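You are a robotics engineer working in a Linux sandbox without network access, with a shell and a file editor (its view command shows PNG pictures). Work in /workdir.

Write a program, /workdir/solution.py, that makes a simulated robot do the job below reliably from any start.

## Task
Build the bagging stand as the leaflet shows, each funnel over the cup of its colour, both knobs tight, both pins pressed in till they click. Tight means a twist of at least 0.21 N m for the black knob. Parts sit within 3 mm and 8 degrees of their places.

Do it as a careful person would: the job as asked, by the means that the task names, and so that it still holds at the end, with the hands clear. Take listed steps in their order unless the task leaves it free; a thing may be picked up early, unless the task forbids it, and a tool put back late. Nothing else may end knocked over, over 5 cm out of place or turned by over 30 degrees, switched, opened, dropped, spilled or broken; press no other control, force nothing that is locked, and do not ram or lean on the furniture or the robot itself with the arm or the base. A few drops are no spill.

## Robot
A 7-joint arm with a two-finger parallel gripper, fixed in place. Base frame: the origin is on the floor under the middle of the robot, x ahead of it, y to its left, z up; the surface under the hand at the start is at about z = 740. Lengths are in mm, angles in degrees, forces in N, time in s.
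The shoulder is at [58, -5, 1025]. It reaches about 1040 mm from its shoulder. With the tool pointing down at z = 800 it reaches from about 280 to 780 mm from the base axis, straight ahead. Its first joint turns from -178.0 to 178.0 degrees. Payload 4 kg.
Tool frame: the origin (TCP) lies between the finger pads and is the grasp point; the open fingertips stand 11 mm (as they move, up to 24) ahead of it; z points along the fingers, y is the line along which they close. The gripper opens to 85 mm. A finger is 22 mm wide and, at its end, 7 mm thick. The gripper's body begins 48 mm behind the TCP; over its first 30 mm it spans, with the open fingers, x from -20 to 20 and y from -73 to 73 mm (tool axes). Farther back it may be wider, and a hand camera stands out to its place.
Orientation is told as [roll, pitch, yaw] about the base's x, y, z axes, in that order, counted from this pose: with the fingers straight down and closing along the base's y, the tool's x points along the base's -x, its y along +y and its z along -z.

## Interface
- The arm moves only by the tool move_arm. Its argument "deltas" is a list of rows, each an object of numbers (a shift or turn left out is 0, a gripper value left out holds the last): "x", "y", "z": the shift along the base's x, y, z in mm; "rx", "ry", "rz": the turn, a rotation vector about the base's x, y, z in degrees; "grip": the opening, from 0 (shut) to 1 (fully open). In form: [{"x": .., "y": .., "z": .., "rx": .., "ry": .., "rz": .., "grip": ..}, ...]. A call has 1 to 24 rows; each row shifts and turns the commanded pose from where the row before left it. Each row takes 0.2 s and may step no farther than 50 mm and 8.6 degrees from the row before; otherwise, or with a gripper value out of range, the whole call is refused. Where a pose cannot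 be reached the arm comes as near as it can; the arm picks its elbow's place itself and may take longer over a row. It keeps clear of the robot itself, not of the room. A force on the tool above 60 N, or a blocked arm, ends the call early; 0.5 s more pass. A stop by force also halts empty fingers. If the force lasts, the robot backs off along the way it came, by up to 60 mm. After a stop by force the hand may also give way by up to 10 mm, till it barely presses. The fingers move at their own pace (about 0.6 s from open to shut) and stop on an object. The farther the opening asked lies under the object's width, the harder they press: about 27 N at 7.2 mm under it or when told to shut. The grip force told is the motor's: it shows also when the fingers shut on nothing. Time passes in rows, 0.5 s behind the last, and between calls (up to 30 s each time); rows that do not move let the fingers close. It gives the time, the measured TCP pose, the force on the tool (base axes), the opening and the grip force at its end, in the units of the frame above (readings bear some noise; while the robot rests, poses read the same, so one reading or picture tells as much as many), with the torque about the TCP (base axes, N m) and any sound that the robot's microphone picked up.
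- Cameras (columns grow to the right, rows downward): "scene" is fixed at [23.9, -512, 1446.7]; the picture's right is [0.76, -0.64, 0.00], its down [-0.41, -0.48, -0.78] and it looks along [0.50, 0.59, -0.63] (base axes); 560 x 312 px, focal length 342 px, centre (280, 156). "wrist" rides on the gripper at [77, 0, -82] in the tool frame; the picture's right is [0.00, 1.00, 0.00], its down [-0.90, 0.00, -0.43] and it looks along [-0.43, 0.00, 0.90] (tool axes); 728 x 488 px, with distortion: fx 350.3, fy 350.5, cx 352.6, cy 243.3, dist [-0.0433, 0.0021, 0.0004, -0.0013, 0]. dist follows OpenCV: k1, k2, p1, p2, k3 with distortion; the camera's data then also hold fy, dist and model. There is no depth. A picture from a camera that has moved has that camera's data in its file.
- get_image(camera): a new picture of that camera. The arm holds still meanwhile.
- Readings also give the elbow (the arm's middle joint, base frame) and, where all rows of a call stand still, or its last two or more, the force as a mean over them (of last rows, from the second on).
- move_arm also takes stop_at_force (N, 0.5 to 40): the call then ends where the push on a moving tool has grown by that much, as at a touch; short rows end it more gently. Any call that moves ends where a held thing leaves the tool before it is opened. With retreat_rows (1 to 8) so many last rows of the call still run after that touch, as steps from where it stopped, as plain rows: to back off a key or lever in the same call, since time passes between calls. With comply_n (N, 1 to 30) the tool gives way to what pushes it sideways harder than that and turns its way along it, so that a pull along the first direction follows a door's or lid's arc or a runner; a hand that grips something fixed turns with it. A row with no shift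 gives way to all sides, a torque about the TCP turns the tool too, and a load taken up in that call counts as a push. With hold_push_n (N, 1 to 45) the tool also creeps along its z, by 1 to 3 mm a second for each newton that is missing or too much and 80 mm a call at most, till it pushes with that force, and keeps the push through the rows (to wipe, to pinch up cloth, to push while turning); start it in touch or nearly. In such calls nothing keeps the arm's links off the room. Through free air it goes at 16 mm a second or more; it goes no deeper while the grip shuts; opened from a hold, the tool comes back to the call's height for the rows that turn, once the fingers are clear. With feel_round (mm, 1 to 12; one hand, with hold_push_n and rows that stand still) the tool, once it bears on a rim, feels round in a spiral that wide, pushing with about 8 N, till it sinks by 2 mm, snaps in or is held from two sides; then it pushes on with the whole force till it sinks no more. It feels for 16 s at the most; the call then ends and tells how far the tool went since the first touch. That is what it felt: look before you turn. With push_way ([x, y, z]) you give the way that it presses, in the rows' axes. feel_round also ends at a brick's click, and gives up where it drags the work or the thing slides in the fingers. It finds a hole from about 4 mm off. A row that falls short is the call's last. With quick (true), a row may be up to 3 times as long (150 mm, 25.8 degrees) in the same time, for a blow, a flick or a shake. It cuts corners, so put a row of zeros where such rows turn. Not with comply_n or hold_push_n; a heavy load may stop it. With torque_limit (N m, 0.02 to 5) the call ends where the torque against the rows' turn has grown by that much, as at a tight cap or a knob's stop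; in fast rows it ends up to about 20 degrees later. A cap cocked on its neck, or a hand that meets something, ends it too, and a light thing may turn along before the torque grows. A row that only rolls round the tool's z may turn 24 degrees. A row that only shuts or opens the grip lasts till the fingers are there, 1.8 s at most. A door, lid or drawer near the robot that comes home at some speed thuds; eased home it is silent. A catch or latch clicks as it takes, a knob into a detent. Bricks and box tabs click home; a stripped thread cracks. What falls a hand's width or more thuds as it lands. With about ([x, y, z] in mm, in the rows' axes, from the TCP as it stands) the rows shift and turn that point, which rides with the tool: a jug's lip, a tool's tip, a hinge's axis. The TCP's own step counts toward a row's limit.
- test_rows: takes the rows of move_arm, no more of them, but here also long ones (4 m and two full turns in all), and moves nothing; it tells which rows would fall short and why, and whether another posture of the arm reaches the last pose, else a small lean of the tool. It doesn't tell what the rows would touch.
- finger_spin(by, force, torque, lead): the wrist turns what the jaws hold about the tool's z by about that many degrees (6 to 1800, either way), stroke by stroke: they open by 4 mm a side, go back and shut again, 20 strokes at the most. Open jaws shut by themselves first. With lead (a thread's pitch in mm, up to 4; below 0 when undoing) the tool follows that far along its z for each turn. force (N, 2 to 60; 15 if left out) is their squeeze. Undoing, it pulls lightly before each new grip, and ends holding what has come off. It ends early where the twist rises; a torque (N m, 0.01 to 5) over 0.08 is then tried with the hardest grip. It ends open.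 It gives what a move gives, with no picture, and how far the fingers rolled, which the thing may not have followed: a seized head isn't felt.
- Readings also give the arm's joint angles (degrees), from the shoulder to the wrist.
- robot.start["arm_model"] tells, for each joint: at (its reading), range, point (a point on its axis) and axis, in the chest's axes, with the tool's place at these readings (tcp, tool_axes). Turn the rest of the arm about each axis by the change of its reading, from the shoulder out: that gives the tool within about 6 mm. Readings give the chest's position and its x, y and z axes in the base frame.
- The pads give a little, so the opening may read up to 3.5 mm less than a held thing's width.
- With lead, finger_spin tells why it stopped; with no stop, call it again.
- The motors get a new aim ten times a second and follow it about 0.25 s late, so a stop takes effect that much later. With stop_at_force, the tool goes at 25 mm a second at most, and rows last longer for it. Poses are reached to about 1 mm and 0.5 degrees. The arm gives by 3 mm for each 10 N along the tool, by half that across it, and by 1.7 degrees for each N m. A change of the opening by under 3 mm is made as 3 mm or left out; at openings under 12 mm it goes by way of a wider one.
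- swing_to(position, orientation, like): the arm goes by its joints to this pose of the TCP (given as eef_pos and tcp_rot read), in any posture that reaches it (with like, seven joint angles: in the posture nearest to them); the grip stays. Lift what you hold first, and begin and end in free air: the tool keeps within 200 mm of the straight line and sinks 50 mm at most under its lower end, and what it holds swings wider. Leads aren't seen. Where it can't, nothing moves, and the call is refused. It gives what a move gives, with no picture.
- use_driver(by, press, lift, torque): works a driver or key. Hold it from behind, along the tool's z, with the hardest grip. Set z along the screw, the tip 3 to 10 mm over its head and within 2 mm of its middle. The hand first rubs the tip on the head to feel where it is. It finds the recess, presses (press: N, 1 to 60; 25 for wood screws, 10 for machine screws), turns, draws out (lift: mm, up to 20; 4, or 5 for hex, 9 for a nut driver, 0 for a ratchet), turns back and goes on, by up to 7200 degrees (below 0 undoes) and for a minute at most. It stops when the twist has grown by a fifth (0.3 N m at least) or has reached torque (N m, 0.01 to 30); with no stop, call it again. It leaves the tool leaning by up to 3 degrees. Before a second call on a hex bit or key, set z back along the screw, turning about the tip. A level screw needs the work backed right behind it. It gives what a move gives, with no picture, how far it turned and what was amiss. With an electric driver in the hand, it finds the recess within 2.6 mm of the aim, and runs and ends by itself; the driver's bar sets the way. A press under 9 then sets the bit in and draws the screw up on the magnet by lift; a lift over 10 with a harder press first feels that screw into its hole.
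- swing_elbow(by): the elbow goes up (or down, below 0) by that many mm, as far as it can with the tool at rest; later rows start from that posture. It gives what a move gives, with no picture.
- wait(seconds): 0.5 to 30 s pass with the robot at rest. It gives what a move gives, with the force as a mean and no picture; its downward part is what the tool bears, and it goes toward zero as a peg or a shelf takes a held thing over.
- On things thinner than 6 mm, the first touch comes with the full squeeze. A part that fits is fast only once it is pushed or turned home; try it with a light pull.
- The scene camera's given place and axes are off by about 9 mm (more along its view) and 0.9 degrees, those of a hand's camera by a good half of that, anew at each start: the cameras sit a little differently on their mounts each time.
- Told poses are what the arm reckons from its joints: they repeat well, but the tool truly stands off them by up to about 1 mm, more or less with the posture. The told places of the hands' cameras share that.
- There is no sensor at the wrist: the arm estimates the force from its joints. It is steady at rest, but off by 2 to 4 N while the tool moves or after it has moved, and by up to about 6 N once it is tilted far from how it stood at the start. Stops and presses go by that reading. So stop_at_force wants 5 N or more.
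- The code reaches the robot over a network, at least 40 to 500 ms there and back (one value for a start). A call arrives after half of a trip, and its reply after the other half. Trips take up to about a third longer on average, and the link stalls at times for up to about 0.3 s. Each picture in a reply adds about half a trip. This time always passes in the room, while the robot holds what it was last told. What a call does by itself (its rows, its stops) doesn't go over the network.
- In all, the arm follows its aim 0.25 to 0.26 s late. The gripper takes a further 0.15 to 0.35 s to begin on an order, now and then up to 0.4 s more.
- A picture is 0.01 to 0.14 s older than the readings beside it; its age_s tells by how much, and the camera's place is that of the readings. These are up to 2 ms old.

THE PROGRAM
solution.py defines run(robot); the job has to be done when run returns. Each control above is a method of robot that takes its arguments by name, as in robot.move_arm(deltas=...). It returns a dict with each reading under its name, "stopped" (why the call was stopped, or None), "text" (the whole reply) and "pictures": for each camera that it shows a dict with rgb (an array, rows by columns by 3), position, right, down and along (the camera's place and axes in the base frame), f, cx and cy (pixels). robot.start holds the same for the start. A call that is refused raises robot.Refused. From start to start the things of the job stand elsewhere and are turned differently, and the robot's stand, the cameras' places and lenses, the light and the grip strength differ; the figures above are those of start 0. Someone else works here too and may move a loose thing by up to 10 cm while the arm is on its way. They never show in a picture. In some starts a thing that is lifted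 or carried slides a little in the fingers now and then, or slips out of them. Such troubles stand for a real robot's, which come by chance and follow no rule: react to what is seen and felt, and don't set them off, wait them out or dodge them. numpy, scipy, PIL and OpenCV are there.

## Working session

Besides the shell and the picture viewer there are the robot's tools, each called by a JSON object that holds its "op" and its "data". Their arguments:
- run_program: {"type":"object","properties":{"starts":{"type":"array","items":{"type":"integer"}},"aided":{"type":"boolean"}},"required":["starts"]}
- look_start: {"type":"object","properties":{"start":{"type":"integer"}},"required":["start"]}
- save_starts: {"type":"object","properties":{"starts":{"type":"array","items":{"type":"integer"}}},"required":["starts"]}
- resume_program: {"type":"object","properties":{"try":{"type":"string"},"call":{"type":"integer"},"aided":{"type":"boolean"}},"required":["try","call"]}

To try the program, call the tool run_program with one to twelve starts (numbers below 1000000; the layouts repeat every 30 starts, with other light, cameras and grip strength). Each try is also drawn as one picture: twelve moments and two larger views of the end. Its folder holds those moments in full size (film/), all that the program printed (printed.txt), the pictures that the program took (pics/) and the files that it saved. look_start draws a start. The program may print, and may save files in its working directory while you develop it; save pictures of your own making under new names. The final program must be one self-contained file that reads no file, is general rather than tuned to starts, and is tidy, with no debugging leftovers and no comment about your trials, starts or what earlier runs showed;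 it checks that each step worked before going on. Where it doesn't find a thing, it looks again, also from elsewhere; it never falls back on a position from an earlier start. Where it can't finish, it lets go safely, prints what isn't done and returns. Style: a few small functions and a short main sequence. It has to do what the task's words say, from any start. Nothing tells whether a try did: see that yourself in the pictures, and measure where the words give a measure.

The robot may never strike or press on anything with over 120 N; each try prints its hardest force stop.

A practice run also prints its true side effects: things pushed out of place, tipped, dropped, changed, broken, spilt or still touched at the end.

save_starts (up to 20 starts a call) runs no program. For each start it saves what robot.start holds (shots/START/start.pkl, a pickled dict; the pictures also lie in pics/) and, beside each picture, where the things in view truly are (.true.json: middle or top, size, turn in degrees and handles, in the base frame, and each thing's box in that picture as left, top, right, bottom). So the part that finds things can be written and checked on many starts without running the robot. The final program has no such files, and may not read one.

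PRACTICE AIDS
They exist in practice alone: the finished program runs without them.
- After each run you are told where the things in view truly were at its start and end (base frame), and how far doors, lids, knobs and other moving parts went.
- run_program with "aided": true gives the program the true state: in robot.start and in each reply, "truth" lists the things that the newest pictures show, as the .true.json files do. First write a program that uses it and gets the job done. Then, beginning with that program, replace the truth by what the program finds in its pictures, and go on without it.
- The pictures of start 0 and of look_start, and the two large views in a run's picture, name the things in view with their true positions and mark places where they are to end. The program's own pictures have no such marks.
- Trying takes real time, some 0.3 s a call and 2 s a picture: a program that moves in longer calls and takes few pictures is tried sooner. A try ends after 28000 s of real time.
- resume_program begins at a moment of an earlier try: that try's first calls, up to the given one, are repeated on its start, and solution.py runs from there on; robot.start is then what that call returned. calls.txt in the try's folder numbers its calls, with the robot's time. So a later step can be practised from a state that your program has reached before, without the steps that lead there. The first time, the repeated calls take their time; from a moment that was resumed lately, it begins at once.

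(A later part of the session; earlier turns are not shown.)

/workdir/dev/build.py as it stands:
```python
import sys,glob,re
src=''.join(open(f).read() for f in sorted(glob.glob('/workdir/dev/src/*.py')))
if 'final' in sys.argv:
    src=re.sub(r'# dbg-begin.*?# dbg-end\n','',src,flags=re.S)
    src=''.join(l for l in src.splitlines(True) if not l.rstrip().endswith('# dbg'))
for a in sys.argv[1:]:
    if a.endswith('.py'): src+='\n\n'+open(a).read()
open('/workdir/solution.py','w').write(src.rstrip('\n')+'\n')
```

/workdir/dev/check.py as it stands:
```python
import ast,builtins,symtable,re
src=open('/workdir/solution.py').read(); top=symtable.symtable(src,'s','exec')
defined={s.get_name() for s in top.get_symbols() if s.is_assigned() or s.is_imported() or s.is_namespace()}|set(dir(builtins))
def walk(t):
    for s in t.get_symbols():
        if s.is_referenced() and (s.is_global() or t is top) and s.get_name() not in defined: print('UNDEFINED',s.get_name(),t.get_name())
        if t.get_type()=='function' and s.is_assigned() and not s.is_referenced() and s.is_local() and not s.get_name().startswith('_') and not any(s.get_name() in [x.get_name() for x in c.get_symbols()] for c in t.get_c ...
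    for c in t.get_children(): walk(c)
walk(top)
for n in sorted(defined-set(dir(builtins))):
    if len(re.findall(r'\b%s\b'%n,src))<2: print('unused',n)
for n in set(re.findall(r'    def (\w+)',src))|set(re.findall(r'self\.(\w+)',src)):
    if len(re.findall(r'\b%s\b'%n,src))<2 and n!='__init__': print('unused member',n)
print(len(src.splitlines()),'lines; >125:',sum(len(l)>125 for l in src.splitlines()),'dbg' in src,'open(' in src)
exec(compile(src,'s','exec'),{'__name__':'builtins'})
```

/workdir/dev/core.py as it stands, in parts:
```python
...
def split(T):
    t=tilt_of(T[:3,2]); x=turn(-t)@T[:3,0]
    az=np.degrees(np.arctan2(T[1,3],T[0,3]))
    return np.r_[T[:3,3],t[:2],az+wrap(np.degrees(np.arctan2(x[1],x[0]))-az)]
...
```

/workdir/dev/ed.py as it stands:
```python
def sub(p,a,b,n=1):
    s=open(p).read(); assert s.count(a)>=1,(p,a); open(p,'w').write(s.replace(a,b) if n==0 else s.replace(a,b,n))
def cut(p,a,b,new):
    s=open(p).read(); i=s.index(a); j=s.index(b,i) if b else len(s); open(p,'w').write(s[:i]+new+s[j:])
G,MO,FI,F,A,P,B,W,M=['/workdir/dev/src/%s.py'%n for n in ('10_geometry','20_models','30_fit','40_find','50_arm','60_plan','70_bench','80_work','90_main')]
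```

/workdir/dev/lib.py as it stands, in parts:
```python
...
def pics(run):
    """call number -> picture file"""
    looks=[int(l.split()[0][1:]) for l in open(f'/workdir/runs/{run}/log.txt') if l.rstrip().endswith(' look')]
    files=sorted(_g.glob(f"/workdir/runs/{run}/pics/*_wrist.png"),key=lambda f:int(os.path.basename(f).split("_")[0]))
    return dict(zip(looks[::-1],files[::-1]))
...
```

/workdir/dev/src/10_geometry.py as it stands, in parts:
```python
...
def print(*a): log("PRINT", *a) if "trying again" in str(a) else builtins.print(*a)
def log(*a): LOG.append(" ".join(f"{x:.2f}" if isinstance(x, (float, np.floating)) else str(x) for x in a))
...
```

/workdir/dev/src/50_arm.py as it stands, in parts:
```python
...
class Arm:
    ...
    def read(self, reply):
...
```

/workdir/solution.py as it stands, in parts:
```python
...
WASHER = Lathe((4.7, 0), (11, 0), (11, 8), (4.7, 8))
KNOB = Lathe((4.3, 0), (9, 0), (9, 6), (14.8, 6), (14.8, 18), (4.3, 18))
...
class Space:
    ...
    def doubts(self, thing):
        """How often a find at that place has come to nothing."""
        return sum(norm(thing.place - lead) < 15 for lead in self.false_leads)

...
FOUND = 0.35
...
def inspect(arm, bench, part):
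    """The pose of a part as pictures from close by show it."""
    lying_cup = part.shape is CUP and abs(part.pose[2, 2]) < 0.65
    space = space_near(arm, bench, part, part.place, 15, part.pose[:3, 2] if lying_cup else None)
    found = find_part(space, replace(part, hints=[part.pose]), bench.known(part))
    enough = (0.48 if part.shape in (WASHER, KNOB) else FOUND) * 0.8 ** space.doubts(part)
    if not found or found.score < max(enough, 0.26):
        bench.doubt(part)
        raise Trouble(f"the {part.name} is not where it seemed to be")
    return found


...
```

```bash
cd /workdir && cp dev/final_v2.py solution.py; awk '/^=== state0/{f=1} f' runs/059_start1022/log.txt | grep -v "^swung\|^straighten\| look" | sed -E 's/\[[-0-9. ]{25,}\] //' | awk '/^confirm/{n=6} !/^#/{print; next} n>0{print; n--}' | cut -c1-130
```

```text
=== state0 at call 29 time 830.00 real 1098
search right washer 11 0.63 [234.69 233.03   4.98]
inspected 0.64 [233.55 233.09  -0.71] 2.73 | truth [-0.1  1.4  3. ] tilt 0
drag right washer [ 14.14 -14.14   0.  ] -4.03
search right washer 3 0.81 [248.79 234.24   4.37]
inspected 0.56 [248.5  234.34   2.14] 1.47 | truth [-0.6  0.1  0.2] tilt 0
plan right washer False 6.29 30 leans 35.00 35.00
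confirm right washer 0.73 [ 0.05 -0.58 -0.04] 0.13 | truth [-0.6  0.7 -1.8] tilt 0
#76 [764.7 310.4 802.7] [-0.8 -0.5 -0.9] 30.00 t=964/1256  
#77 [763.2 310.7 801.8] [ 0.1 -1.5 -1. ] 30.00 t=965/1257  
#78 [779.6 326.8 768.1] [-0.2 -0.4 -0.2] 30.00 t=968/1259  
#79 [780.2 326.7 765.6] [-1.1 -0.7  3.3] 30.00 t=970/1261  
#80 [780.8 326.4 766.4] [ 0.  -1.3  2.7] 21.50 t=972/1263  
#81 [779.2 327.  788.3] [-0.9 -0.6  0. ] 21.50 t=974/1266  
PRINT stopped on the way: stopped in row 7: the held thing left the tool; the commanded pose is now the measured one; trying again
TROUBLE stopped on the way: stopped in row 7: the held thing left the tool; the commanded pose is now the measured one 
search right washer 3 0.64 [250.5  137.23  18.98]
inspected 0.44 [250.6  137.82  18.27] 87.89 | truth [0.3 1.7 0.1] tilt 90
PRINT the right washer is not where it seemed to be; trying again
TROUBLE the right washer is not where it seemed to be 
search right washer 3 0.33 [ 78.97 126.84 108.95]
search right washer 11 0.65 [250.39 138.64  19.22]
search right washer 3 0.05 [462.13  83.97  17.23]
search right washer 3 0.17 [-595.52 -175.01   15.7 ]
search right washer 11 0.56 [249.99 138.19  22.38]
inspected 0.10 [ 85.88 125.65 105.12] 80.96 | truth [ 125.2 -106.3  -86.8] tilt 90
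PRINT the right washer is not where it seemed to be; trying again
TROUBLE the right washer is not where it seemed to be 
search right washer 3 0.19 [126.67  97.    99.82]
search right washer 11 0.20 [452.83 153.66  17.26]
search right washer 3 0.05 [446.69  85.82   9.44]
search right washer 3 0.14 [-598.71   67.26    9.4 ]
search right washer 11 0.33 [ 296.42 -141.2    27.24]
inspected 0.18 [ 288.52 -132.57    8.38] 75.44 | truth [165.  219.5   9.9] tilt 90
PRINT the right washer is not where it seemed to be; trying again
TROUBLE the right washer is not where it seemed to be 
search right washer 3 0.32 [126.2   96.58 102.52]
search right washer 11 0.72 [250.37 138.98  18.78]
inspected 0.73 [250.32 137.42  16.94] 86.77 | truth [0.8 1.8 1.4] tilt 90
plan right washer False 9.76 30 leans 34.68 33.00
confirm right washer 0.91 [1.57 0.01 0.  ] 3.70 | truth [-0.8  1.8  1.4] tilt 90
#274 [694.9 246.6 813.1] [ 0.4  0.1 -0.1] 29.60 t=1420/1848  
#275 [691.6 248.3 814.1] [ 0.6 -1.8 -1.3] 29.60 t=1421/1849  
#276 [711.5 262.8 782.9] [-1.6  0.1 -0.6] 29.60 t=1425/1852  
#277 [711.4 262.3 779. ] [-1.3  0.7  1.5] 29.60 t=1427/1856  
#278 [710.6 262.9 778.6] [-2.5  1.6  1.7] 21.80 t=1429/1868  
#279 [711.8 261.6 802.9] [-0.1  0.2  0.2] 21.80 t=1431/1879  
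held 0.84 [-0.49 -0.07  0.67] [-0.02 -0.65  0.2 ] | truth [ 1.7 -0.2  0.5] tilt 159
set down at -2.98
inspected 0.72 [ 92.12 -67.7    9.76] 1.49 | truth [-0.3  0.6  1.6] tilt 180
plan right washer True 0.43 38 leans 0.00 0.00
confirm right washer 0.70 [ 0.27  0.62 -0.06] 0.01 | truth [-0.5 -0.  -1.6] tilt 180
#294 [463.8 234.8 816.7] [ 0.2 -2.6  0.4] 37.70 t=1460/1929  
#295 [463.7 234.2 776.7] [-0.7 -1.  -0.2] 37.70 t=1464/1932  
#296 [463.9 234.3 777.1] [-0.7 -0.9  0.1] 21.80 t=1465/1938  
#297 [464.2 234.1 801.5] [-0.1 -0.7 -3.5] 21.80 t=1467/1945  
#298 [603.  327.5 917.9] [-2.4  0.2 -1.9] 21.80 t=1470/1949  
held 0.50 [-0.68 -0.01  1.08] [-0.01 -1.44 -0.  ] | truth [0.  0.1 0.7] tilt 180
board 0.73 [-0.23 -0.64 -1.42] [-0.    0.    0.01]
base 0.71 [0.14 0.14] 0.07
#300 [603.2 327.2 900.8] [-1.  -1.3 -0.2] 21.80 t=1472/1953  
held 0.59 [-0.88  0.06  1.71] [-0.    0.93 -0.  ] | truth [0.8 1.4 1.5] tilt 178
board 0.74 [0.58 0.28 0.23] [-0.    0.   -0.04]
base 0.73 [0.02 0.19] 0.03
lowered to 17.93
felt {} 17.93 None
felt {'feel_round': 3} -1.87 [-1.7, -1.9, -19.6]
lowered to -1.47
board 0.74 [-1.29 -0.32  0.22] [-0.    0.    0.04]
base 0.74 [0.03 0.27] 0.05
seated? right washer 0.74 [ 0.2  -0.62 -0.35] 0.05 | truth [ 0.5 -0.6 -0.7] tilt 180
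```

```bash
cd /workdir; sed -n '/^class Space/,/^def strip/p' dev/src/40_find.py; cat > /tmp/s.py <<'E'
import glob,re,numpy as np
# searches / inspections with their truth distance
rows=[]
for f in sorted(glob.glob('/workdir/runs/0[3-5]*/log.txt')):
    if int(f.split('/')[-2][:3])<38: continue
    L=[l for l in open(f).read().split('\n') if not l.startswith(('#','swung','straighten'))]
    for i,l in enumerate(L):
        if l.startswith('inspected') and i+1<len(L) and 'seemed' in L[i+1] and L[i-1].startswith('search'):
            print(f.split('/')[-2],L[i-1][:60],'||',l[10:90])
E
python /tmp/s.py | awk '{k=($0 ~ /washer|knob/)} k' | cut -c1-170 | head -40
```

```text
class Space:
    """A grid of points in the board's frame; tells how well each agrees with a colour in the views."""
    CELL = 3

    def __init__(self, views, board, low, high, blockers, false_leads):
        self.views, self.board, self.low, self.high, self.blockers = views, board, low, high, blockers
        self.false_leads = false_leads
        axes = [np.arange(a, b, self.CELL, dtype=np.float32) for a, b in zip(low, high)]
        layers = np.stack(np.meshgrid(*axes, indexing="ij"), -1)
        self.points = np.array([apply(board, layer).astype(np.float32) for layer in layers])
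        self.pixels = [np.array([view.project(layer.reshape(-1, 3)).round().astype(np.int16) for layer in self.points])
                       for view in views]

    def holds(self, point):
        inside = apply(inv(self.board), point)
        return (self.low < inside).all() and (inside < self.high).all()

    def floor(self, cell):
        """A level grid over it, in the board's frame."""
        x, y = np.meshgrid(*[np.arange(a, b, cell) for a, b in zip(self.low[:2], self.high[:2])])
        return np.stack([x, y, 0 * x], -1)

    def views_of(self, spot):
        return [view for view in self.views if colour_at(view, "free", spot[None])[0] > 0.5]

    def doubts(self, thing):
        """How often a find at that place has come to nothing."""
        return sum(norm(thing.place - lead) < 15 for lead in self.false_leads)

    def merit(self, thing):
        return thing.score * 0.5 ** self.doubts(thing)

    @lru_cache(maxsize=1)
    def agreement(self, colour):
        hits = sum(cv2.remap(colour_masks(view)[colour], pixels, None, cv2.INTER_NEAREST) / np.float32(255)
                   for view, pixels in zip(self.views, self.pixels))
        hits = hits.reshape(self.points.shape[:3])
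        likely = hits > 1
        points, seen = self.points[likely], 0.3
        for view in self.views if len(points) else ():
            hidden = np.any([thing.hides(points, view.eye) for thing in self.blockers], 0)
            hit = colour_at(view, colour, points)
            others = sum(colour_at(view, other, points) for other in masking(colour))
            hits[likely] -= hit * hidden
            seen = seen + np.maximum(colour_at(view, "free", points) - 0.7 * others, hit) * ~hidden
        hits[likely] /= seen
        return hits * likely

    def spots(self, shape, colour, known):
        """The cells where the middle of such a part may be: in that colour, near a support, and on no other part."""
        core = ndimage.uniform_filter(self.agreement(colour), max(3, int(1.2 * shape.half.min() / self.CELL) | 1))
        cells = np.argwhere(core > 0.4)
        points = self.points[tuple(cells.T)]
        gaps = np.array([thing.distance(points) for thing in known])
        free = (gaps > 0.5 * shape.half.min()).all(0)
        free &= gaps[[thing.name != "leaflet" for thing in known]].min(0) < shape.half.max() + 6
        for thing in known:
            level = abs(thing.local(points * (1, 1, 0) + thing.place * Z))
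            apart = (level > thing.shape.half + 0.7 * shape.half.min()).any(1) | (abs(points - thing.place)[:, 2] > 70)
            free &= apart | (thing.colour != colour)
        return cells[free][np.argsort(-core[tuple(cells[free].T)])[:5000]]

    def guesses(self, shape, colour, known):
        """For each spot of that colour, the poses that keep most of the shape inside it."""
        cells = self.spots(shape, colour, known)
        skin = shape.rims[np.linspace(0, len(shape.rims) - 1, 70).astype(int), :3]
        skin = np.r_[skin * (1 - 1.5 / shape.half), skin[::3] * (0.8, 0.8, 0.3)]
        padded, turns = np.pad(self.agreement(colour), 16), attitudes(shape)
        strides = np.array(padded.strides) // padded.itemsize
        cover = np.array([padded.ravel()[((cells + 16) @ strides)[:, None]
                                         + np.round(skin @ way.T / self.CELL).astype(int) @ strides].mean(1)
                          for way in turns])
        while cover.size and cover.max() > 0.3:
            apart = norm((cells - cells[cover.max(0).argmax()])[:, :2], axis=1) * self.CELL
            near = apart < 4 + 0.7 * shape.half.max()
            local, cells_near = cover[:, near], cells[near]
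            ranked = sorted({0, *np.argsort(-local.max(1))[:8]})
            yield [pose(self.points[tuple(cells_near[local[k].argmax()])], self.board[:3, :3] @ turns[k]) for k in ranked]
            cover, cells = cover[:, ~near], cells[~near]


def unexplained(view, known):
    """A mask of the picture without the hand and without the edges of known things."""
    mask = colour_masks(view)["free"].copy()
    for thing in known:
        edges = apply_to_edges(thing.pose, thing.shape.edges(thing.local(view.eye)))
        edges = edges[view.frames(view.project(edges[:, :3]), -30) & ~thing.hides(edges[:, :3], view.eye)]
        ends = edges[:, None, :3] + edges[:, None, 3:] * [[-1], [1]] * max(2, thing.shape.half.max() / 24)
        cv2.polylines(mask, view.project(ends).round().astype(np.int32), False, 0, 5)
    return mask


def peaks(match):
    """The flat indices of a map's highest few peaks."""
    found = np.flatnonzero((match == cv2.dilate(match, np.ones((15, 15)))) & (match > 0))
    return found[np.argsort(-match.flat[found])[:8]]


def upright_guesses(space, known):
    """The poses in which the flanks of a pin that stands on the base, the board or the table show."""
    feet, match, seen = space.floor(1.5), 0, 0.7
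    for support in (BOARD, BASE):
        feet[(abs(support.local(feet)) < support.shape.half)[..., :2].all(-1), 2] = support.bounds[1][2]
    feet = apply(space.board, feet)
    for view in space.views:
        slant = cv2.GaussianBlur(slants(view.smooth) * (unexplained(view, known) > 250)[..., None], (0, 0), 2)
        foot, top = view.project(feet), view.project(feet + 50 * Z)
        flanks = sum(sample(slant, foot + share * (top - foot)) for share in np.linspace(0.1, 0.9, 7))
        match = match + (flanks * slants_along(unit(top - foot))).sum(-1)
        seen = seen + (sample(colour_masks(view)["free"], foot) > 250)
    return [[pose(feet.reshape(-1, 3)[k] + PIN.half[2] * Z)] for k in peaks(match / seen)]


def outline_guesses(space, shape, known):
    """For a part that its colour does not give away: the poses, with its axis level or flat, where its outline shows."""
    flat, cell = (turn(90 * Y), 1.5) if isinstance(shape, Lathe) else (np.eye(3), 2.5)
    outline = apply_to_edges(pose(rotation=flat), shape.edges(1000 * flat[2]))
    middles = np.array([top for top in (0, BOARD_TOP, BASE_TOP, BRIDGE_TOP) if top < space.high[2]]) - outline[:, 2].min()
    outline, reach = outline[outline[:, 2] > -0.5], int(norm(shape.half) / cell) + 2
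    grid, masks, found = space.floor(cell), [unexplained(view, known) for view in space.views], []
    for middle in middles:
        ground, slant, seen = apply(space.board, grid + (middle + np.percentile(outline[:, 2], 30)) * Z), 0, 0.7
        for view, mask in zip(space.views, masks):
            pixels = view.project(ground)
            slant = slant + slants(sample(view.smooth, pixels)) * (sample(mask, pixels) > 250)[..., None]
            seen = seen + (sample(colour_masks(view)["free"], pixels) > 250)[..., None]
        slant = cv2.GaussianBlur(slant / seen, (0, 0), 0.8)
        open_air = space.blockers[0].distance(apply(space.board, grid + middle * Z)) > shape.half.min()
        if middle > BRIDGE_TOP:
            open_air &= (abs(grid - ROW_Y * Y) < BRIDGE.half).all(-1)
        for yaw in np.arange(0, 360 if shape is PAD else 180, 200 / reach):
            edges, pattern = apply_to_edges(pose(rotation=turn(yaw * Z)), outline), np.zeros((2 * reach + 1,) * 2 + (2,))
            np.add.at(pattern, tuple((edges[:, 1::-1] / cell + reach).round().astype(int).T), slants_along(edges[:, 3:]))
            match = sum(cv2.filter2D(slant[..., k], -1, pattern[..., k]) for k in (0, 1)) * open_air
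            found += [(match.flat[k], space.board @ pose(grid.reshape(-1, 3)[k] + middle * Z, turn(yaw * Z) @ flat))
                      for k in peaks(match)]
    poses = [guess for _, guess in sorted(found, key=lambda option: -option[0])]
    while poses:
        near = [norm((guess - poses[0])[:2, 3]) < 15 for guess in poses]
        yield list(itertools.compress(poses, near))[:4]
        poses = list(itertools.compress(poses, np.logical_not(near)))


def colour_share(thing, views, others):
    """How much of a thing shows in its colour."""
    points, hits, seen = apply(thing.pose, thing.shape.rims[:, :3] * (1 - 1.5 / thing.shape.half)), 0, 10
    for view in views:
        shown = ~np.any([other.hides(points, view.eye) for other in others], 0)
        masked = sum(colour_at(view, other, points) for other in masking(thing.colour))
        hit = colour_at(view, thing.colour, points)
        hits += hit @ shown
        seen += np.maximum(colour_at(view, "free", points) - 0.7 * masked, hit) @ (0.4 + 0.6 * shown)
    return (hits / seen) ** (0.6 if thing.shape in (WASHER, TUBE) else 1)


def gap_under(thing, others):
    points = thing.skin(2) if thing.shape is PIN else apply(thing.pose, thing.shape.rims[:, :3])
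    return min(other.distance(points).min() for other in others)


def strip(view, pin, lengths, breadths):
043_start303 search right knob 11 0.22 [ -86.04 -223.83   16.18] || 0.29 [ -70.07 -255.15   13.28] 56.57 | truth [210.9 287.1 114.2] tilt 0
043_start303 search right knob 11 0.14 [-177.51 -218.49   16.55] || 0.17 [-300.2   -59.95   18.74] 6.97 | truth [235.6 -13.6 108.7] tilt 0
043_start303 search right knob 11 0.21 [-299.81  119.33   21.06] || 0.16 [-299.94  119.8    20.31] 8.03 | truth [ 108.3 -140.6  107.2] tilt 0
043_start303 search right knob 11 0.14 [ -69.81 -219.24   18.52] || 0.19 [-300.2   -61.77   17.41] 14.64 | truth [236.9 -12.3 110.1] tilt 0
043_start314 search right knob 11 0.22 [-152.79 -212.87   17.67] || 0.21 [-116.81 -235.91   12.34] 82.93 | truth [230.9 240.3 114.7] tilt 0
043_start314 search right knob 11 0.20 [-299.65  121.36   22.18] || 0.14 [-300.76  120.32   19.48] 9.23 | truth [ 108.9 -141.6  107.5] tilt 0
043_start314 search right knob 11 0.25 [-390.5   207.57   11.07] || 0.18 [-390.9   204.65    8.41] 43.49 | truth [ 113.  -264.9  118.6] tilt 0
059_start1022 search right washer 3 0.64 [250.5  137.23  18.98] || 0.44 [250.6  137.82  18.27] 87.89 | truth [0.3 1.7 0.1] tilt 90
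059_start1022 search right washer 11 0.56 [249.99 138.19  22.38] || 0.10 [ 85.88 125.65 105.12] 80.96 | truth [ 125.2 -106.3  -86.8] tilt 90
059_start1022 search right washer 11 0.33 [ 296.42 -141.2    27.24] || 0.18 [ 288.52 -132.57    8.38] 75.44 | truth [165.  219.5   9.9] tilt 90
```

```bash
cd /workdir && sed -n '/^def gleam/,$p' dev/src/40_find.py; cat > /tmp/s.py <<'E'
import glob,re,numpy as np,collections
T=collections.defaultdict(list)
for f in sorted(glob.glob('/workdir/runs/0[3-5]*/log.txt')):
    if int(f.split('/')[-2][:3])<30: continue
    L=[l for l in open(f).read().split('\n') if not l.startswith(('#','swung','straighten'))]
    for i,l in enumerate(L):
        m=re.match(r'inspected ([\d.]+) \[(.*?)\].*truth \[(.*?)\]',l)
        if not m or i+1>=len(L): continue
        kind=next((k for k in('washer','knob') if k in L[i+1]),None)
        if not kind: continue
        e=np.linalg.norm(np.array(m[3].split(),float)); T[kind,'insp',e<8].append(float(m[1]))
        s=re.match(r'search .* \d+ ([\d.]+) \[(.*?)\]',L[i-1])
        if s and np.linalg.norm(np.array(s[2].split(),float)-np.array(m[2].split(),float))<15: T[kind,'search',e<8].append(float(s[1]))
for k in sorted(T): print(k,len(T[k]),sorted(T[k])[:14] if k[2] else sorted(T[k])[::-1][:14])
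E
python /tmp/s.py
```

```text
def gleam(pin, views):
    """From 0.5 to 1: how plainly a bright line runs along a pin, which tells it from its shadow."""
    ridges = [0]
    for view in views:
        profile = np.median(strip(view, pin, np.arange(-20, 21), np.arange(-3.5, 3.6, 0.5)), 0).mean(1)
        flanks = np.maximum(np.minimum.accumulate(profile), np.minimum.accumulate(profile[::-1])[::-1])
        ridges.append((profile - flanks)[4:-4].max() / (profile.mean() + 10))
    return 0.5 + 0.5 * min(np.mean(sorted(ridges)[len(ridges) // 2:]) / 0.05, 1)


def evidence(thing, views, others):
    """How much of the pictures a fitted thing explains: edges that show count for it, the others against it."""
    likely = 0.8 if thing.pose[2, 2] < -0.5 and thing.shape is not KEEPER else 1
    score = thing.score * (gleam(thing, views) if thing.shape is PIN else 1)
    return likely * (score - 0.25) * sum(len(visible_edges(view, [thing], others)) for view in views)


def flipped(part):
    """The part in the other attitude that has much the same outline."""
    return replace(part, pose=part.pose @ pose(rotation=turn((90 if part.shape is KEEPER else 180) * X)))


def mouth_first(cup, views):
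    """The cup with its z out of its mouth: the end that looks much darker inside than on its rim."""
    def hollowness(end):
        rings = apply(end.pose, [ring(radius, CUP.half[2], 24)[:, :3] for radius in (19.5, 15, 12, 8, 4)])
        facing = [view for view in views if angle_between(view.eye - rings[0].mean(0), end.pose[:3, 2]) < 70
                  and colour_at(view, "free", rings).mean() > 0.8]
        shades = [np.log(sample(view.smooth, view.project(rings)).max(2) + 10) for view in facing]
        log("hollow", [round(float(np.median(s[0]) - np.percentile(s[1:], 20)), 2) for s in shades]) if 50 < tilt_of(end) < 130 and end.score > .5 and len(views) == 5 else 0  # dbg
        return sum(np.median(shade[0]) - np.percentile(shade[1:], 20) - 0.43 for shade in shades)

    return max((cup, flipped(cup)), key=hollowness)


def best_fit(part, guesses, views, others):
    """Fits the part from each guess, then tries the best one turned, slid along, flipped, higher and lower."""
    def best_of(starts, reaches):
        tries = [refit(replace(part, pose=start), views, others, reaches=reaches) for start in starts]
        return max(tries, key=lambda thing: evidence(thing, views, others))

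    close = any(norm(view.eye - guesses[0][:3, 3]) < 280 for view in views)
    best = best_of(guesses, (9, 7, 5, 4, 3) if close else (5, 4, 3))
    if close and part.shape in (KNOB, WASHER) and best.score < 0.7:
        ways = [turn(yaw * Z) @ turn(tilt * Y) for tilt in (35, 80) for yaw in range(0, 360, 60)]
        best = best_of([best.pose] + [pose(best.place, way) for way in ways], (9, 7, 5, 4, 3))
    if part.shape is PIN:
        aside = unit(np.cross(best.pose[:3, 2], Z) + 0.01 * X)
        best = best_of([pose(step * aside) @ start for start in (best.pose, guesses[0]) for step in (0, -3, 3, -6, 6)],
                       (3, 3, 2))
    if part.shape in (KEEPER, TUBE, PIN):
        length = np.eye(3)[part.shape.half.argmax()]
        best = best_of([best.pose @ pose(slide * length) for slide in (0, -7, 7, -14, 14)],
                       (3, 3, 2) if part.shape is PIN else (6, 4, 3))
    lifts = 0, 5, -5, -np.clip(gap_under(best, others), -12, 12)
    best = best_of([pose(lift * Z) @ end.pose for lift in lifts for end in (best, flipped(best))], (4, 3, 2, 2))
    return mouth_first(best, views) if part.shape is CUP else best


def bar_contrast(view, pin):
    """How much a pin stands out from any blend of its two sides and, if it lies, from what is past its ends."""
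    past_one, one, other, past_other = [strip(view, pin, np.arange(a, a + 10), np.arange(-6, 6.1, 0.5)).mean(0)
                                        for a in (-39, -20, 11, 30)]
    profile, inside = (one + other) / 2, slice(7, 18)
    blends = np.linspace(profile[0], profile[-1], 20)[:, None]
    contrasts = [norm(profile[inside] - blends, axis=2).min(0).max()]
    if abs(pin.pose[2, 2]) < 0.9:
        contrasts += [norm((one - past_one)[inside], axis=1).mean(), norm((other - past_other)[inside], axis=1).mean()]
    return min(contrasts) / (norm(profile, axis=1).mean() + 1)


def tip_contrast(view, pin):
    """How much shows just past the shoulder at a pin's upper end, where a point would be."""
    band = strip(view, pin, np.arange(19, 34, 0.2), np.arange(-2, 2.1, 0.25))
    shoulder = norm(band[3:-22] - band[:-25], axis=2).mean(1).argmax() + 2
    tip = band[shoulder:, 4:-4]
    return norm(tip[4:7].mean(0) - tip[14:19].mean(0), axis=1).mean()


def standing_out(thing, views, others):
    """How sure it is that a thing's edges are its own: enough show, round no other colour, and they end with it."""
    sure = min(sum(len(visible_edges(view, [thing], others)) for view in views) / 110, 1)
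    inside = apply(thing.pose, np.outer(range(-14, 15), Z) if thing.shape is PIN else thing.shape.rims[:, :3] * 0.8)
    foreign = ("yellow", "green", "red", "blue") if thing.shape is PIN else ("wood",)
    sure *= 1 - sum(colour_at(view, colour, inside).mean() for view in views for colour in foreign) / max(len(views), 1)
    if thing.shape is PIN and views:
        bar = np.median([bar_contrast(view, thing) for view in views]); BARS.append((thing, bar, sure))  # dbg
        sure *= min(np.median([bar_contrast(view, thing) for view in views]) / 0.08, 1)
        sure *= gleam(thing, views) if abs(thing.pose[2, 2]) < 0.9 else 1
    if thing.shape is WASHER:
        along = unit(np.cross(thing.pose[:3, 2], Z))
        beyond = [thing.moved(pose(end * thing.shape.half.max() * along)) for end in (-2, 2)]
        running_on = max(refit(copy, views, [], [0.3] * 6, [2]).score for copy in beyond)
        sure *= np.clip(1.5 - 1.5 * running_on / (thing.score + 0.01), 0, 1)
    return sure


def best_spot(space, part, known, spots, likeness):
    """The best fit of a part among the first few spots, or None."""
    found = []
    for guesses in itertools.islice(spots, 10):
        spot = guesses[0][:3, 3]
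        views = space.views_of(spot)
        others = [thing for thing in known if thing.distance(spot) < 90 + part.shape.half.max()]
        best = best_fit(part, guesses + [hint for hint in part.hints if norm(hint[:3, 3] - spot) < 25], views, others)
        gap = gap_under(best, [thing for thing in others if thing.name != "leaflet"])
        resting = np.exp(-(max(abs(gap) - (7 if part.shape is PAD else 4), 0) / 6) ** 2)
        found.append(replace(best, score=best.score * resting * likeness(best, views, others) * (len(views) > 1)))
        log("   spot", found[-1].score, best.score, apply(inv(space.board), best.place), tilt_of(best)) if VERBOSE else 0  # dbg
        if space.merit(found[-1]) > 0.62:
            break
    return max(found, key=space.merit, default=None)


def find_part(space, part, known):
    """The best match for a part: at its hints, or where its colour or outline shows and no known thing is. Or None."""
    def promise(guesses):
        views = space.views_of(guesses[0][:3, 3])
        rough = [refit(replace(part, pose=guess), views, [], reaches=(4, 3, 2)) for guess in guesses[:2]]
        return max(space.merit(thing) * standing_out(thing, views, []) for thing in rough)

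    hinted, found = [[hint] for hint in part.hints if space.holds(hint[:3, 3])], None
    if part.colour:
        spots = [*itertools.islice(space.guesses(part.shape, part.colour, known), 10 - len(hinted)), *hinted]
        found = best_spot(space, part, known, spots, colour_share)
    if not part.colour or part.shape is WASHER and not (found and space.merit(found) > 0.42):
        outlines = (guesses for guesses in outline_guesses(space, part.shape, known)
                    if part.colour or (inv(space.board) @ guesses[0])[0, 3] < BOARD.shape.half[0] + 30)
        if part.shape is PIN:
            outlines = sorted([*itertools.islice(outlines, 50), *upright_guesses(space, known)], key=promise, reverse=True)
        options = [found, best_spot(space, part, known, itertools.chain(hinted, outlines), standing_out)]
        found = max(filter(None, options), key=space.merit, default=None)
    return found
('knob', 'insp', np.False_) 7 [0.29, 0.21, 0.19, 0.18, 0.17, 0.16, 0.14]
('knob', 'insp', np.True_) 50 [0.48, 0.56, 0.56, 0.56, 0.59, 0.6, 0.6, 0.61, 0.62, 0.63, 0.64, 0.65, 0.65, 0.65]
('knob', 'search', np.False_) 3 [0.25, 0.21, 0.2]
('knob', 'search', np.True_) 22 [0.46, 0.59, 0.66, 0.67, 0.67, 0.68, 0.68, 0.69, 0.7, 0.71, 0.72, 0.72, 0.74, 0.76]
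('washer', 'insp', np.False_) 4 [0.38, 0.22, 0.18, 0.1]
('washer', 'insp', np.True_) 47 [0.44, 0.46, 0.5, 0.52, 0.54, 0.55, 0.56, 0.57, 0.59, 0.6, 0.62, 0.62, 0.63, 0.63]
('washer', 'search', np.True_) 22 [0.3, 0.44, 0.48, 0.54, 0.63, 0.63, 0.64, 0.67, 0.68, 0.71, 0.72, 0.72, 0.73, 0.74]
```

```bash
cd /workdir && cat > /tmp/e.py <<'E'
exec(open('/workdir/dev/ed.py').read())
sub(B,'''    enough = (0.48 if part.shape in (WASHER, KNOB) else FOUND) * 0.8 ** space.doubts(part)
''','''    unsure = part.shape in (WASHER, KNOB) and part.score < 0.55
    enough = (0.48 if unsure else FOUND) * 0.8 ** space.doubts(part)
''')
sub(F,"thing.score * 0.5 ** self.doubts(thing)","thing.score * 0.6 ** self.doubts(thing)")
E
python /tmp/e.py; grep -n "score" dev/src/10_geometry.py; python dev/build.py final && python dev/check.py | grep -v "unused local"; cp solution.py dev/final_v3.py; diff dev/final_v2.py dev/final_v3.py
```

```text
162:    score: float = 0.0
unused run
2097 lines; >125: 0 False False
616c616
<         return thing.score * 0.5 ** self.doubts(thing)
---
>         return thing.score * 0.6 ** self.doubts(thing)
1386a1387,1396
> def touching(point, lean):
>     """The tool poses with that lean in which the lowest of the shut fingertips lies on a point, most comfortable first."""
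>     tips, found = hand_skin(0)[:, :3], []
>     for bearing, yaw in itertools.product(range(0, 360, 15 if lean else 360), range(0, 360, 15)):
>         rotation = turn(lean * turn(bearing * Z)[0]) @ turn(yaw * Z) @ TOOL_DOWN
>         heights = tips @ rotation[2]
>         found.append(pose(point, rotation) @ pose(-tips[heights < heights.min() + 0.5].mean(0)))
>     return sorted(found, key=lambda tool: posture(tool)[1])
> 
> 
1388,1390c1398,1401
<     """The poses in which the shut fingertips, laid on a hemmed-in part, draw it towards the open, or None."""
<     def crowding(shift):
<         return np.maximum(20 - np.min([wall.distance(skin + shift) for wall in walls], 0), 0).sum()
---
>     """The poses in which the shut fingertips, laid on a part, draw it towards the open and the robot, or None."""
>     def awkwardness(shift):
>         crowding = np.maximum(20 - np.min([wall.distance(skin + shift) for wall in walls], 0), 0)
>         return crowding.mean() + norm((part.place + shift)[:2]) / 20
1393c1404
<     way = 20 * min([turn(yaw * Z)[0] for yaw in range(0, 360, 15)], key=crowding)
---
>     way = 20 * min([turn(yaw * Z)[0] for yaw in range(0, 360, 15)], key=awkwardness)
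1395,1399c1406,1411
<     touch = tops[norm(tops - part.place, axis=1).argmin()] + fingertip(0) * Z
<     for tool in sorted([pose(touch, turn(yaw * Z) @ TOOL_DOWN) for yaw in range(0, 360, 30)], key=lambda t: posture(t)[1]):
<         tools = [pose(share * way) @ tool for share in np.linspace(0, 1, 10)]
<         if all(np.isfinite(posture(end)[1]) and room_for(end, hand_skin(0), obstacles, 3) >= 0 for end in tools[::3]):
<             return tools
---
>     for lean in (0, 12, 24, 35, 45):
>         for start in touching(tops[norm(tops - part.place, axis=1).argmin()], lean):
>             tools = [pose(share * way) @ start for share in np.linspace(0, 1, 10)]
>             ends = [raised(35)(start), *tools[::3]]
>             if all(np.isfinite(posture(end)[1]) and room_for(end, hand_skin(0), obstacles, 3) >= 0 for end in ends):
>                 return tools
1600c1612,1613
<     enough = (0.48 if part.shape in (WASHER, KNOB) else FOUND) * 0.8 ** space.doubts(part)
---
>     unsure = part.shape in (WASHER, KNOB) and part.score < 0.55
>     enough = (0.48 if unsure else FOUND) * 0.8 ** space.doubts(part)
1693a1707,1713
> def needs_ground(part, plan, grasp, others):
>     """Whether a low part gives so little hold that the fingertips should rest on the ground as they shut."""
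>     shallow = part.shape is WASHER and inv(plan.grasp.tool)[2, 3] > fingertip(plan.grasp.width)
>     sunk = raised(-3 if shallow else -1.5)(grasp)
>     return (shallow or part.shape is PIN) and room_for(sunk, hand_skin(round(plan.opening)), others, 1) < 0
> 
> 
1704c1724
<     if part.shape is PIN and room_for(raised(-1.5)(grasp), hand_skin(round(plan.opening)), bench.known(part), 1) < 0:
---
>     if needs_ground(part, plan, grasp, bench.known(part)):
1832c1852
<     """Starts a pin in its hole and presses it down, as hard as the fingers can hold it, till it clicks."""
---
>     """Starts a pin in its hole and presses it down till it clicks, and a little more so that it bottoms."""
1837,1839c1857,1861
<     for depth in (2, 6, 11):
<         if CLICK not in arm.heard:
<             lower(arm, home, range(entry, -depth - 1, -1), 24)
---
>     for depth in (2, 5, 8, 11):
>         had_clicked = CLICK in arm.heard
>         lower(arm, home, range(entry, -depth - 1, -1), 24)
>         if had_clicked:
>             break
```

{"op": "run_program", "data": {"starts": [1024,1025,1026,1027]}}

```text
start 1024: the program ran to its end; ended at 1037 s after 529 calls; force stops 0; side effects: none; picture: runs/060_start1024/film.png
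truly, at the start (base frame, mm): funnel bridge middle [233.0, 346.0, 765.0], turned -45.0 degrees; blue catch cup middle [40.0, 485.0, 775.0], turned 88.0 degrees; blue stand funnel middle [207.0, 826.0, 761.0], turned 82.0 degrees; yellow catch cup middle [259.0, 734.0, 766.0], turned -94.0 degrees; yellow stand funnel middle [-22.0, 697.0, 761.0], turned 37.0 degrees; red catch cup middle [-30.0, 559.0, 775.0], turned 125.0 degrees; red stand funnel middle [106.0, 696.0, 780.0], turned -77.0 degrees; spacer tube middle [532.0, 409.0, 784.0], turned 133.0 degrees; thick washer middle [542.0, 290.0, 753.0], turned -69.0 degrees; spacer tube middle [650.0, 367.0, 775.0], turned -153.0 degrees; thick washer middle [592.0, 385.0, 744.0], turned 7.0 degrees; bag pad middle [410.0, 156.0, 762.0], turned -45.0 degrees; brass keeper bar middle [585.0, 223.0, 755.0], turned 59.0 degrees; black knob middle [680.0, 284.0, 752.0], turned -160.0 degrees; black knob middle [576.0, 148.0, 752.0], turned -169.0 degrees; bag pin middle [600.0, 305.0, 777.0], turned -45.0 degrees
truly, at the end (base frame, mm): funnel bridge middle [373.0, 487.0, 839.0], turned -45.0 degrees; blue catch cup middle [323.0, 538.0, 779.0], turned 99.0 degrees; blue stand funnel middle [323.0, 538.0, 853.0], turned 79.0 degrees; yellow catch cup middle [374.0, 487.0, 779.0], turned -105.0 degrees; yellow stand funnel middle [374.0, 487.0, 853.0], turned 86.0 degrees; red stand funnel middle [424.0, 436.0, 853.0], turned -79.0 degrees; spacer tube middle [286.0, 575.0, 800.0], turned -114.0 degrees; thick washer middle [286.0, 575.0, 847.0], turned 55.0 degrees; bag pad middle [312.0, 427.0, 770.0], turned -46.0 degrees; brass keeper bar middle [271.0, 470.0, 782.0], turned 135.0 degrees; black knob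 middle [286.0, 575.0, 860.0], turned 81.0 degrees; bag pin middle [282.0, 480.0, 779.0], turned -15.0 degrees; bag pin middle [259.0, 458.0, 779.0], turned 15.0 degrees; bagging stand work board middle [304.0, 417.0, 755.0], turned -45.0 degrees; stand base middle [344.0, 457.0, 806.0], turned -45.0 degrees; bagging stand leaflet middle [530.0, 637.0, 873.0], turned -44.0 degrees
The stand is built.

start 1025: the program ran to its end; ended at 1043 s after 466 calls; force stops 0; side effects: none; picture: runs/060_start1025/film.png
truly, at the start (base frame, mm): funnel bridge middle [269.0, 311.0, 765.0], turned -45.0 degrees; blue catch cup middle [83.0, 447.0, 775.0], turned -76.0 degrees; blue stand funnel middle [243.0, 730.0, 770.0], turned 166.0 degrees; yellow catch cup middle [279.0, 612.0, 777.0], turned -45.0 degrees; yellow stand funnel middle [18.0, 630.0, 761.0], turned 140.0 degrees; red catch cup middle [117.0, 680.0, 775.0], turned 19.0 degrees; red stand funnel middle [19.0, 549.0, 779.0], turned -98.0 degrees; spacer tube middle [634.0, 328.0, 775.0], turned 29.0 degrees; thick washer middle [523.0, 297.0, 753.0], turned -45.0 degrees; spacer tube middle [602.0, 367.0, 775.0], turned 146.0 degrees; thick washer middle [663.0, 202.0, 753.0], turned -136.0 degrees; bag pad middle [445.0, 120.0, 762.0], turned -45.0 degrees; brass keeper bar middle [622.0, 146.0, 755.0], turned -176.0 degrees; black knob middle [574.0, 256.0, 758.0], turned -85.0 degrees; black knob middle [491.0, 189.0, 758.0], turned 158.0 degrees; bag pin middle [635.0, 270.0, 777.0], turned -45.0 degrees
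truly, at the end (base frame, mm): funnel bridge middle [409.0, 453.0, 839.0], turned -45.0 degrees; blue catch cup middle [358.0, 503.0, 779.0], turned -51.0 degrees; blue stand funnel middle [358.0, 504.0, 853.0], turned -173.0 degrees; yellow catch cup middle [409.0, 453.0, 779.0], turned -74.0 degrees; yellow stand funnel middle [408.0, 453.0, 853.0], turned 101.0 degrees; red catch cup middle [460.0, 401.0, 779.0], turned -79.0 degrees; red stand funnel middle [460.0, 402.0, 853.0], turned 167.0 degrees; spacer tube middle [497.0, 365.0, 800.0], turned 50.0 degrees; spacer tube middle [321.0, 539.0, 800.0], turned 177.0 degrees; bag pad middle [347.0, 391.0, 770.0], turned -46.0 degrees; brass keeper bar middle [306.0, 434.0, 782.0], turned 136.0 degrees; black knob middle [497.0, 365.0, 860.0], turned -88.0 degrees; black knob middle [321.0, 540.0, 860.0], turned -169.0 degrees; bag pin middle [317.0, 445.0, 779.0], turned -15.0 degrees; bag pin middle [294.0, 422.0, 779.0], turned 29.0 degrees; bagging stand work board middle [340.0, 382.0, 755.0], turned -45.0 degrees
the pad has shifted in the fingers; trying again
The stand is built.

start 1026: the program ran to its end; ended at 2137 s after 1102 calls; force stops 0; side effects: none; picture: runs/060_start1026/film.png
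truly, at the start (base frame, mm): funnel bridge middle [269.0, 311.0, 765.0], turned -45.0 degrees; blue catch cup middle [216.0, 548.0, 777.0], turned -45.0 degrees; blue stand funnel middle [242.0, 767.0, 770.0], turned -69.0 degrees; yellow catch cup middle [291.0, 707.0, 766.0], turned -44.0 degrees; yellow stand funnel middle [13.0, 611.0, 761.0], turned -64.0 degrees; red catch cup middle [261.0, 208.0, 770.0], turned 173.0 degrees; red stand funnel middle [63.0, 442.0, 779.0], turned 156.0 degrees; spacer tube middle [650.0, 357.0, 749.0], turned -47.0 degrees; thick washer middle [678.0, 206.0, 753.0], turned -26.0 degrees; spacer tube middle [683.0, 326.0, 749.0], turned 135.0 degrees; thick washer middle [465.0, 493.0, 749.0], turned -37.0 degrees; bag pad middle [445.0, 120.0, 762.0], turned -45.0 degrees; brass keeper bar middle [564.0, 117.0, 755.0], turned -23.0 degrees; black knob middle [512.0, 146.0, 758.0], turned -153.0 degrees; bag pin middle [635.0, 270.0, 777.0], turned -45.0 degrees; bag pin middle [666.0, 239.0, 777.0], turned -45.0 degrees
truly, at the end (base frame, mm): funnel bridge middle [408.0, 452.0, 839.0], turned -45.0 degrees; blue catch cup middle [358.0, 503.0, 779.0], turned -13.0 degrees; blue stand funnel middle [358.0, 503.0, 853.0], turned -56.0 degrees; yellow catch cup middle [409.0, 451.0, 779.0], turned -72.0 degrees; spacer tube middle [321.0, 540.0, 800.0], turned -176.0 degrees; brass keeper bar middle [564.0, 117.0, 755.0], turned -23.0 degrees; black knob middle [321.0, 539.0, 860.0], turned -136.0 degrees; bagging stand work board middle [340.0, 382.0, 755.0], turned -45.0 degrees; stand base middle [379.0, 422.0, 806.0], turned -45.0 degrees
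stopped on the way: stopped in row 10: the held thing left the tool; the commanded pose is now the measured one; trying again
the far pin is not where it was; trying again
the far pin is not where it seemed to be; trying again
the far pin is not where it seemed to be; trying again
the far pin is not where it seemed to be; trying again
the far pin is not where it seemed to be; trying again
the far pin does not show from close by; trying again
the far pin is not where it seemed to be; trying again
the far pin is not where it seemed to be; trying again
the far pin is not in the fingers; trying again
the far pin is not in the fingers; trying again
no clear way; trying again
the far pin is not in the fingers; trying again
the far pin is not where it was; trying again
the far pin is not in the fingers; trying again
the far pin does not show from close by; trying again
the far pin is not in the fingers; trying again
the far pin does not show from close by; trying again
the far pin is not where it seemed to be; trying again
the far pin does not show from close by; trying again
the far pin is not where it seemed to be; trying again
the far pin does not show from close by; trying again
Stopped: the far pin could not be fitted. Not fitted: far pin, near pin, pad, keeper.

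start 1027: the program ran to its end; ended at 1221 s after 552 calls; force stops 0; side effects: none; picture: runs/060_start1027/film.png
truly, at the start (base frame, mm): funnel bridge middle [233.0, 346.0, 765.0], turned -45.0 degrees; blue catch cup middle [-74.0, 633.0, 760.0], turned -133.0 degrees; blue stand funnel middle [221.0, 763.0, 770.0], turned 173.0 degrees; yellow catch cup middle [244.0, 647.0, 777.0], turned -45.0 degrees; yellow stand funnel middle [11.0, 517.0, 779.0], turned 72.0 degrees; red catch cup middle [6.0, 709.0, 760.0], turned 49.0 degrees; red stand funnel middle [113.0, 651.0, 781.0], turned -45.0 degrees; spacer tube middle [580.0, 361.0, 784.0], turned 14.0 degrees; thick washer middle [519.0, 356.0, 753.0], turned -15.0 degrees; spacer tube middle [674.0, 293.0, 775.0], turned 86.0 degrees; thick washer middle [682.0, 371.0, 744.0], turned 80.0 degrees; bag pad middle [410.0, 156.0, 762.0], turned -45.0 degrees; brass keeper bar middle [499.0, 238.0, 755.0], turned 149.0 degrees; black knob middle [610.0, 222.0, 758.0], turned 69.0 degrees; black knob middle [531.0, 170.0, 758.0], turned 101.0 degrees; bag pin middle [600.0, 305.0, 777.0], turned -45.0 degrees
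truly, at the end (base frame, mm): funnel bridge middle [373.0, 487.0, 839.0], turned -45.0 degrees; blue catch cup middle [322.0, 538.0, 779.0], turned 96.0 degrees; blue stand funnel middle [322.0, 537.0, 853.0], turned 131.0 degrees; yellow catch cup middle [373.0, 487.0, 779.0], turned -56.0 degrees; yellow stand funnel middle [372.0, 487.0, 853.0], turned 68.0 degrees; red catch cup middle [423.0, 435.0, 779.0], turned -16.0 degrees; red stand funnel middle [423.0, 436.0, 853.0], turned -45.0 degrees; spacer tube middle [461.0, 399.0, 800.0], turned 25.0 degrees; bag pad middle [311.0, 426.0, 770.0], turned -45.0 degrees; brass keeper bar middle [271.0, 470.0, 782.0], turned 135.0 degrees; black knob middle [285.0, 575.0, 860.0], turned 111.0 degrees; black knob middle [460.0, 399.0, 860.0], turned 118.0 degrees; bag pin middle [281.0, 480.0, 779.0], turned -15.0 degrees; bag pin middle [259.0, 458.0, 779.0], turned 15.0 degrees; bagging stand work board middle [304.0, 417.0, 755.0], turned -45.0 degrees; stand base middle [343.0, 457.0, 806.0], turned -45.0 degrees
The stand is built.
```

```bash
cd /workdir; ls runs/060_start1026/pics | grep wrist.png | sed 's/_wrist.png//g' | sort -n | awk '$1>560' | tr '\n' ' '
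```

```text
561 563 565 567 569 572 574 576 578 580 582 584 586 588 590 592 597 599 601 603 605 607 609 611 613 616 618 620 623 625 627 629 631 633 635 637 639 641 643 645 647 649 652 654 656 659 661 663 665 667 669 671 673 675 677 679 681 683 685 687 689 691 694 696 699 701 703 705 707 709 711 713 715 717 719 721 725 727 729 733 735 741 743 745 747 749 752 754 756 758 760 762 764 766 768 770 772 774 776 778 781 783 785 788 790 796 798 800 802 805 807 809 811 813 815 817 819 821 823 825 827 830 832 834 836 838 841 843 845 847 849 851 853 861 863 865 867 869 872 874 881 883 885 887 889 891 893 895 907 909 911 913 915 917 919 921 923 925 927 929 931 933 935 937 939 941 944 946 948 950 952 955 957 959 961 963 965 967 969 971 973 975 977 980 982 984 986 988 990 992 1000 1002 1004 1007 1009 1011 1013 1016 1018 1020 1022 1024 1026 1028 1035 1037 1039 1041 1043 1045 1047 1050 1052 1054 1056 1058 1060 1062 1064 1066 1068 1071 1073 1075 1077 1079 1081 1083 1086 1088 1090 1092 1094 1096 1098 1100 1102 1104 1106 1108 1110 1112 1114 1116 1118 1123 1125 1127 1129 1131 1133 1135 1138 1140 1142 1144 1146 1148 1151 1153 1155 1157 1159 1161 1163 
```

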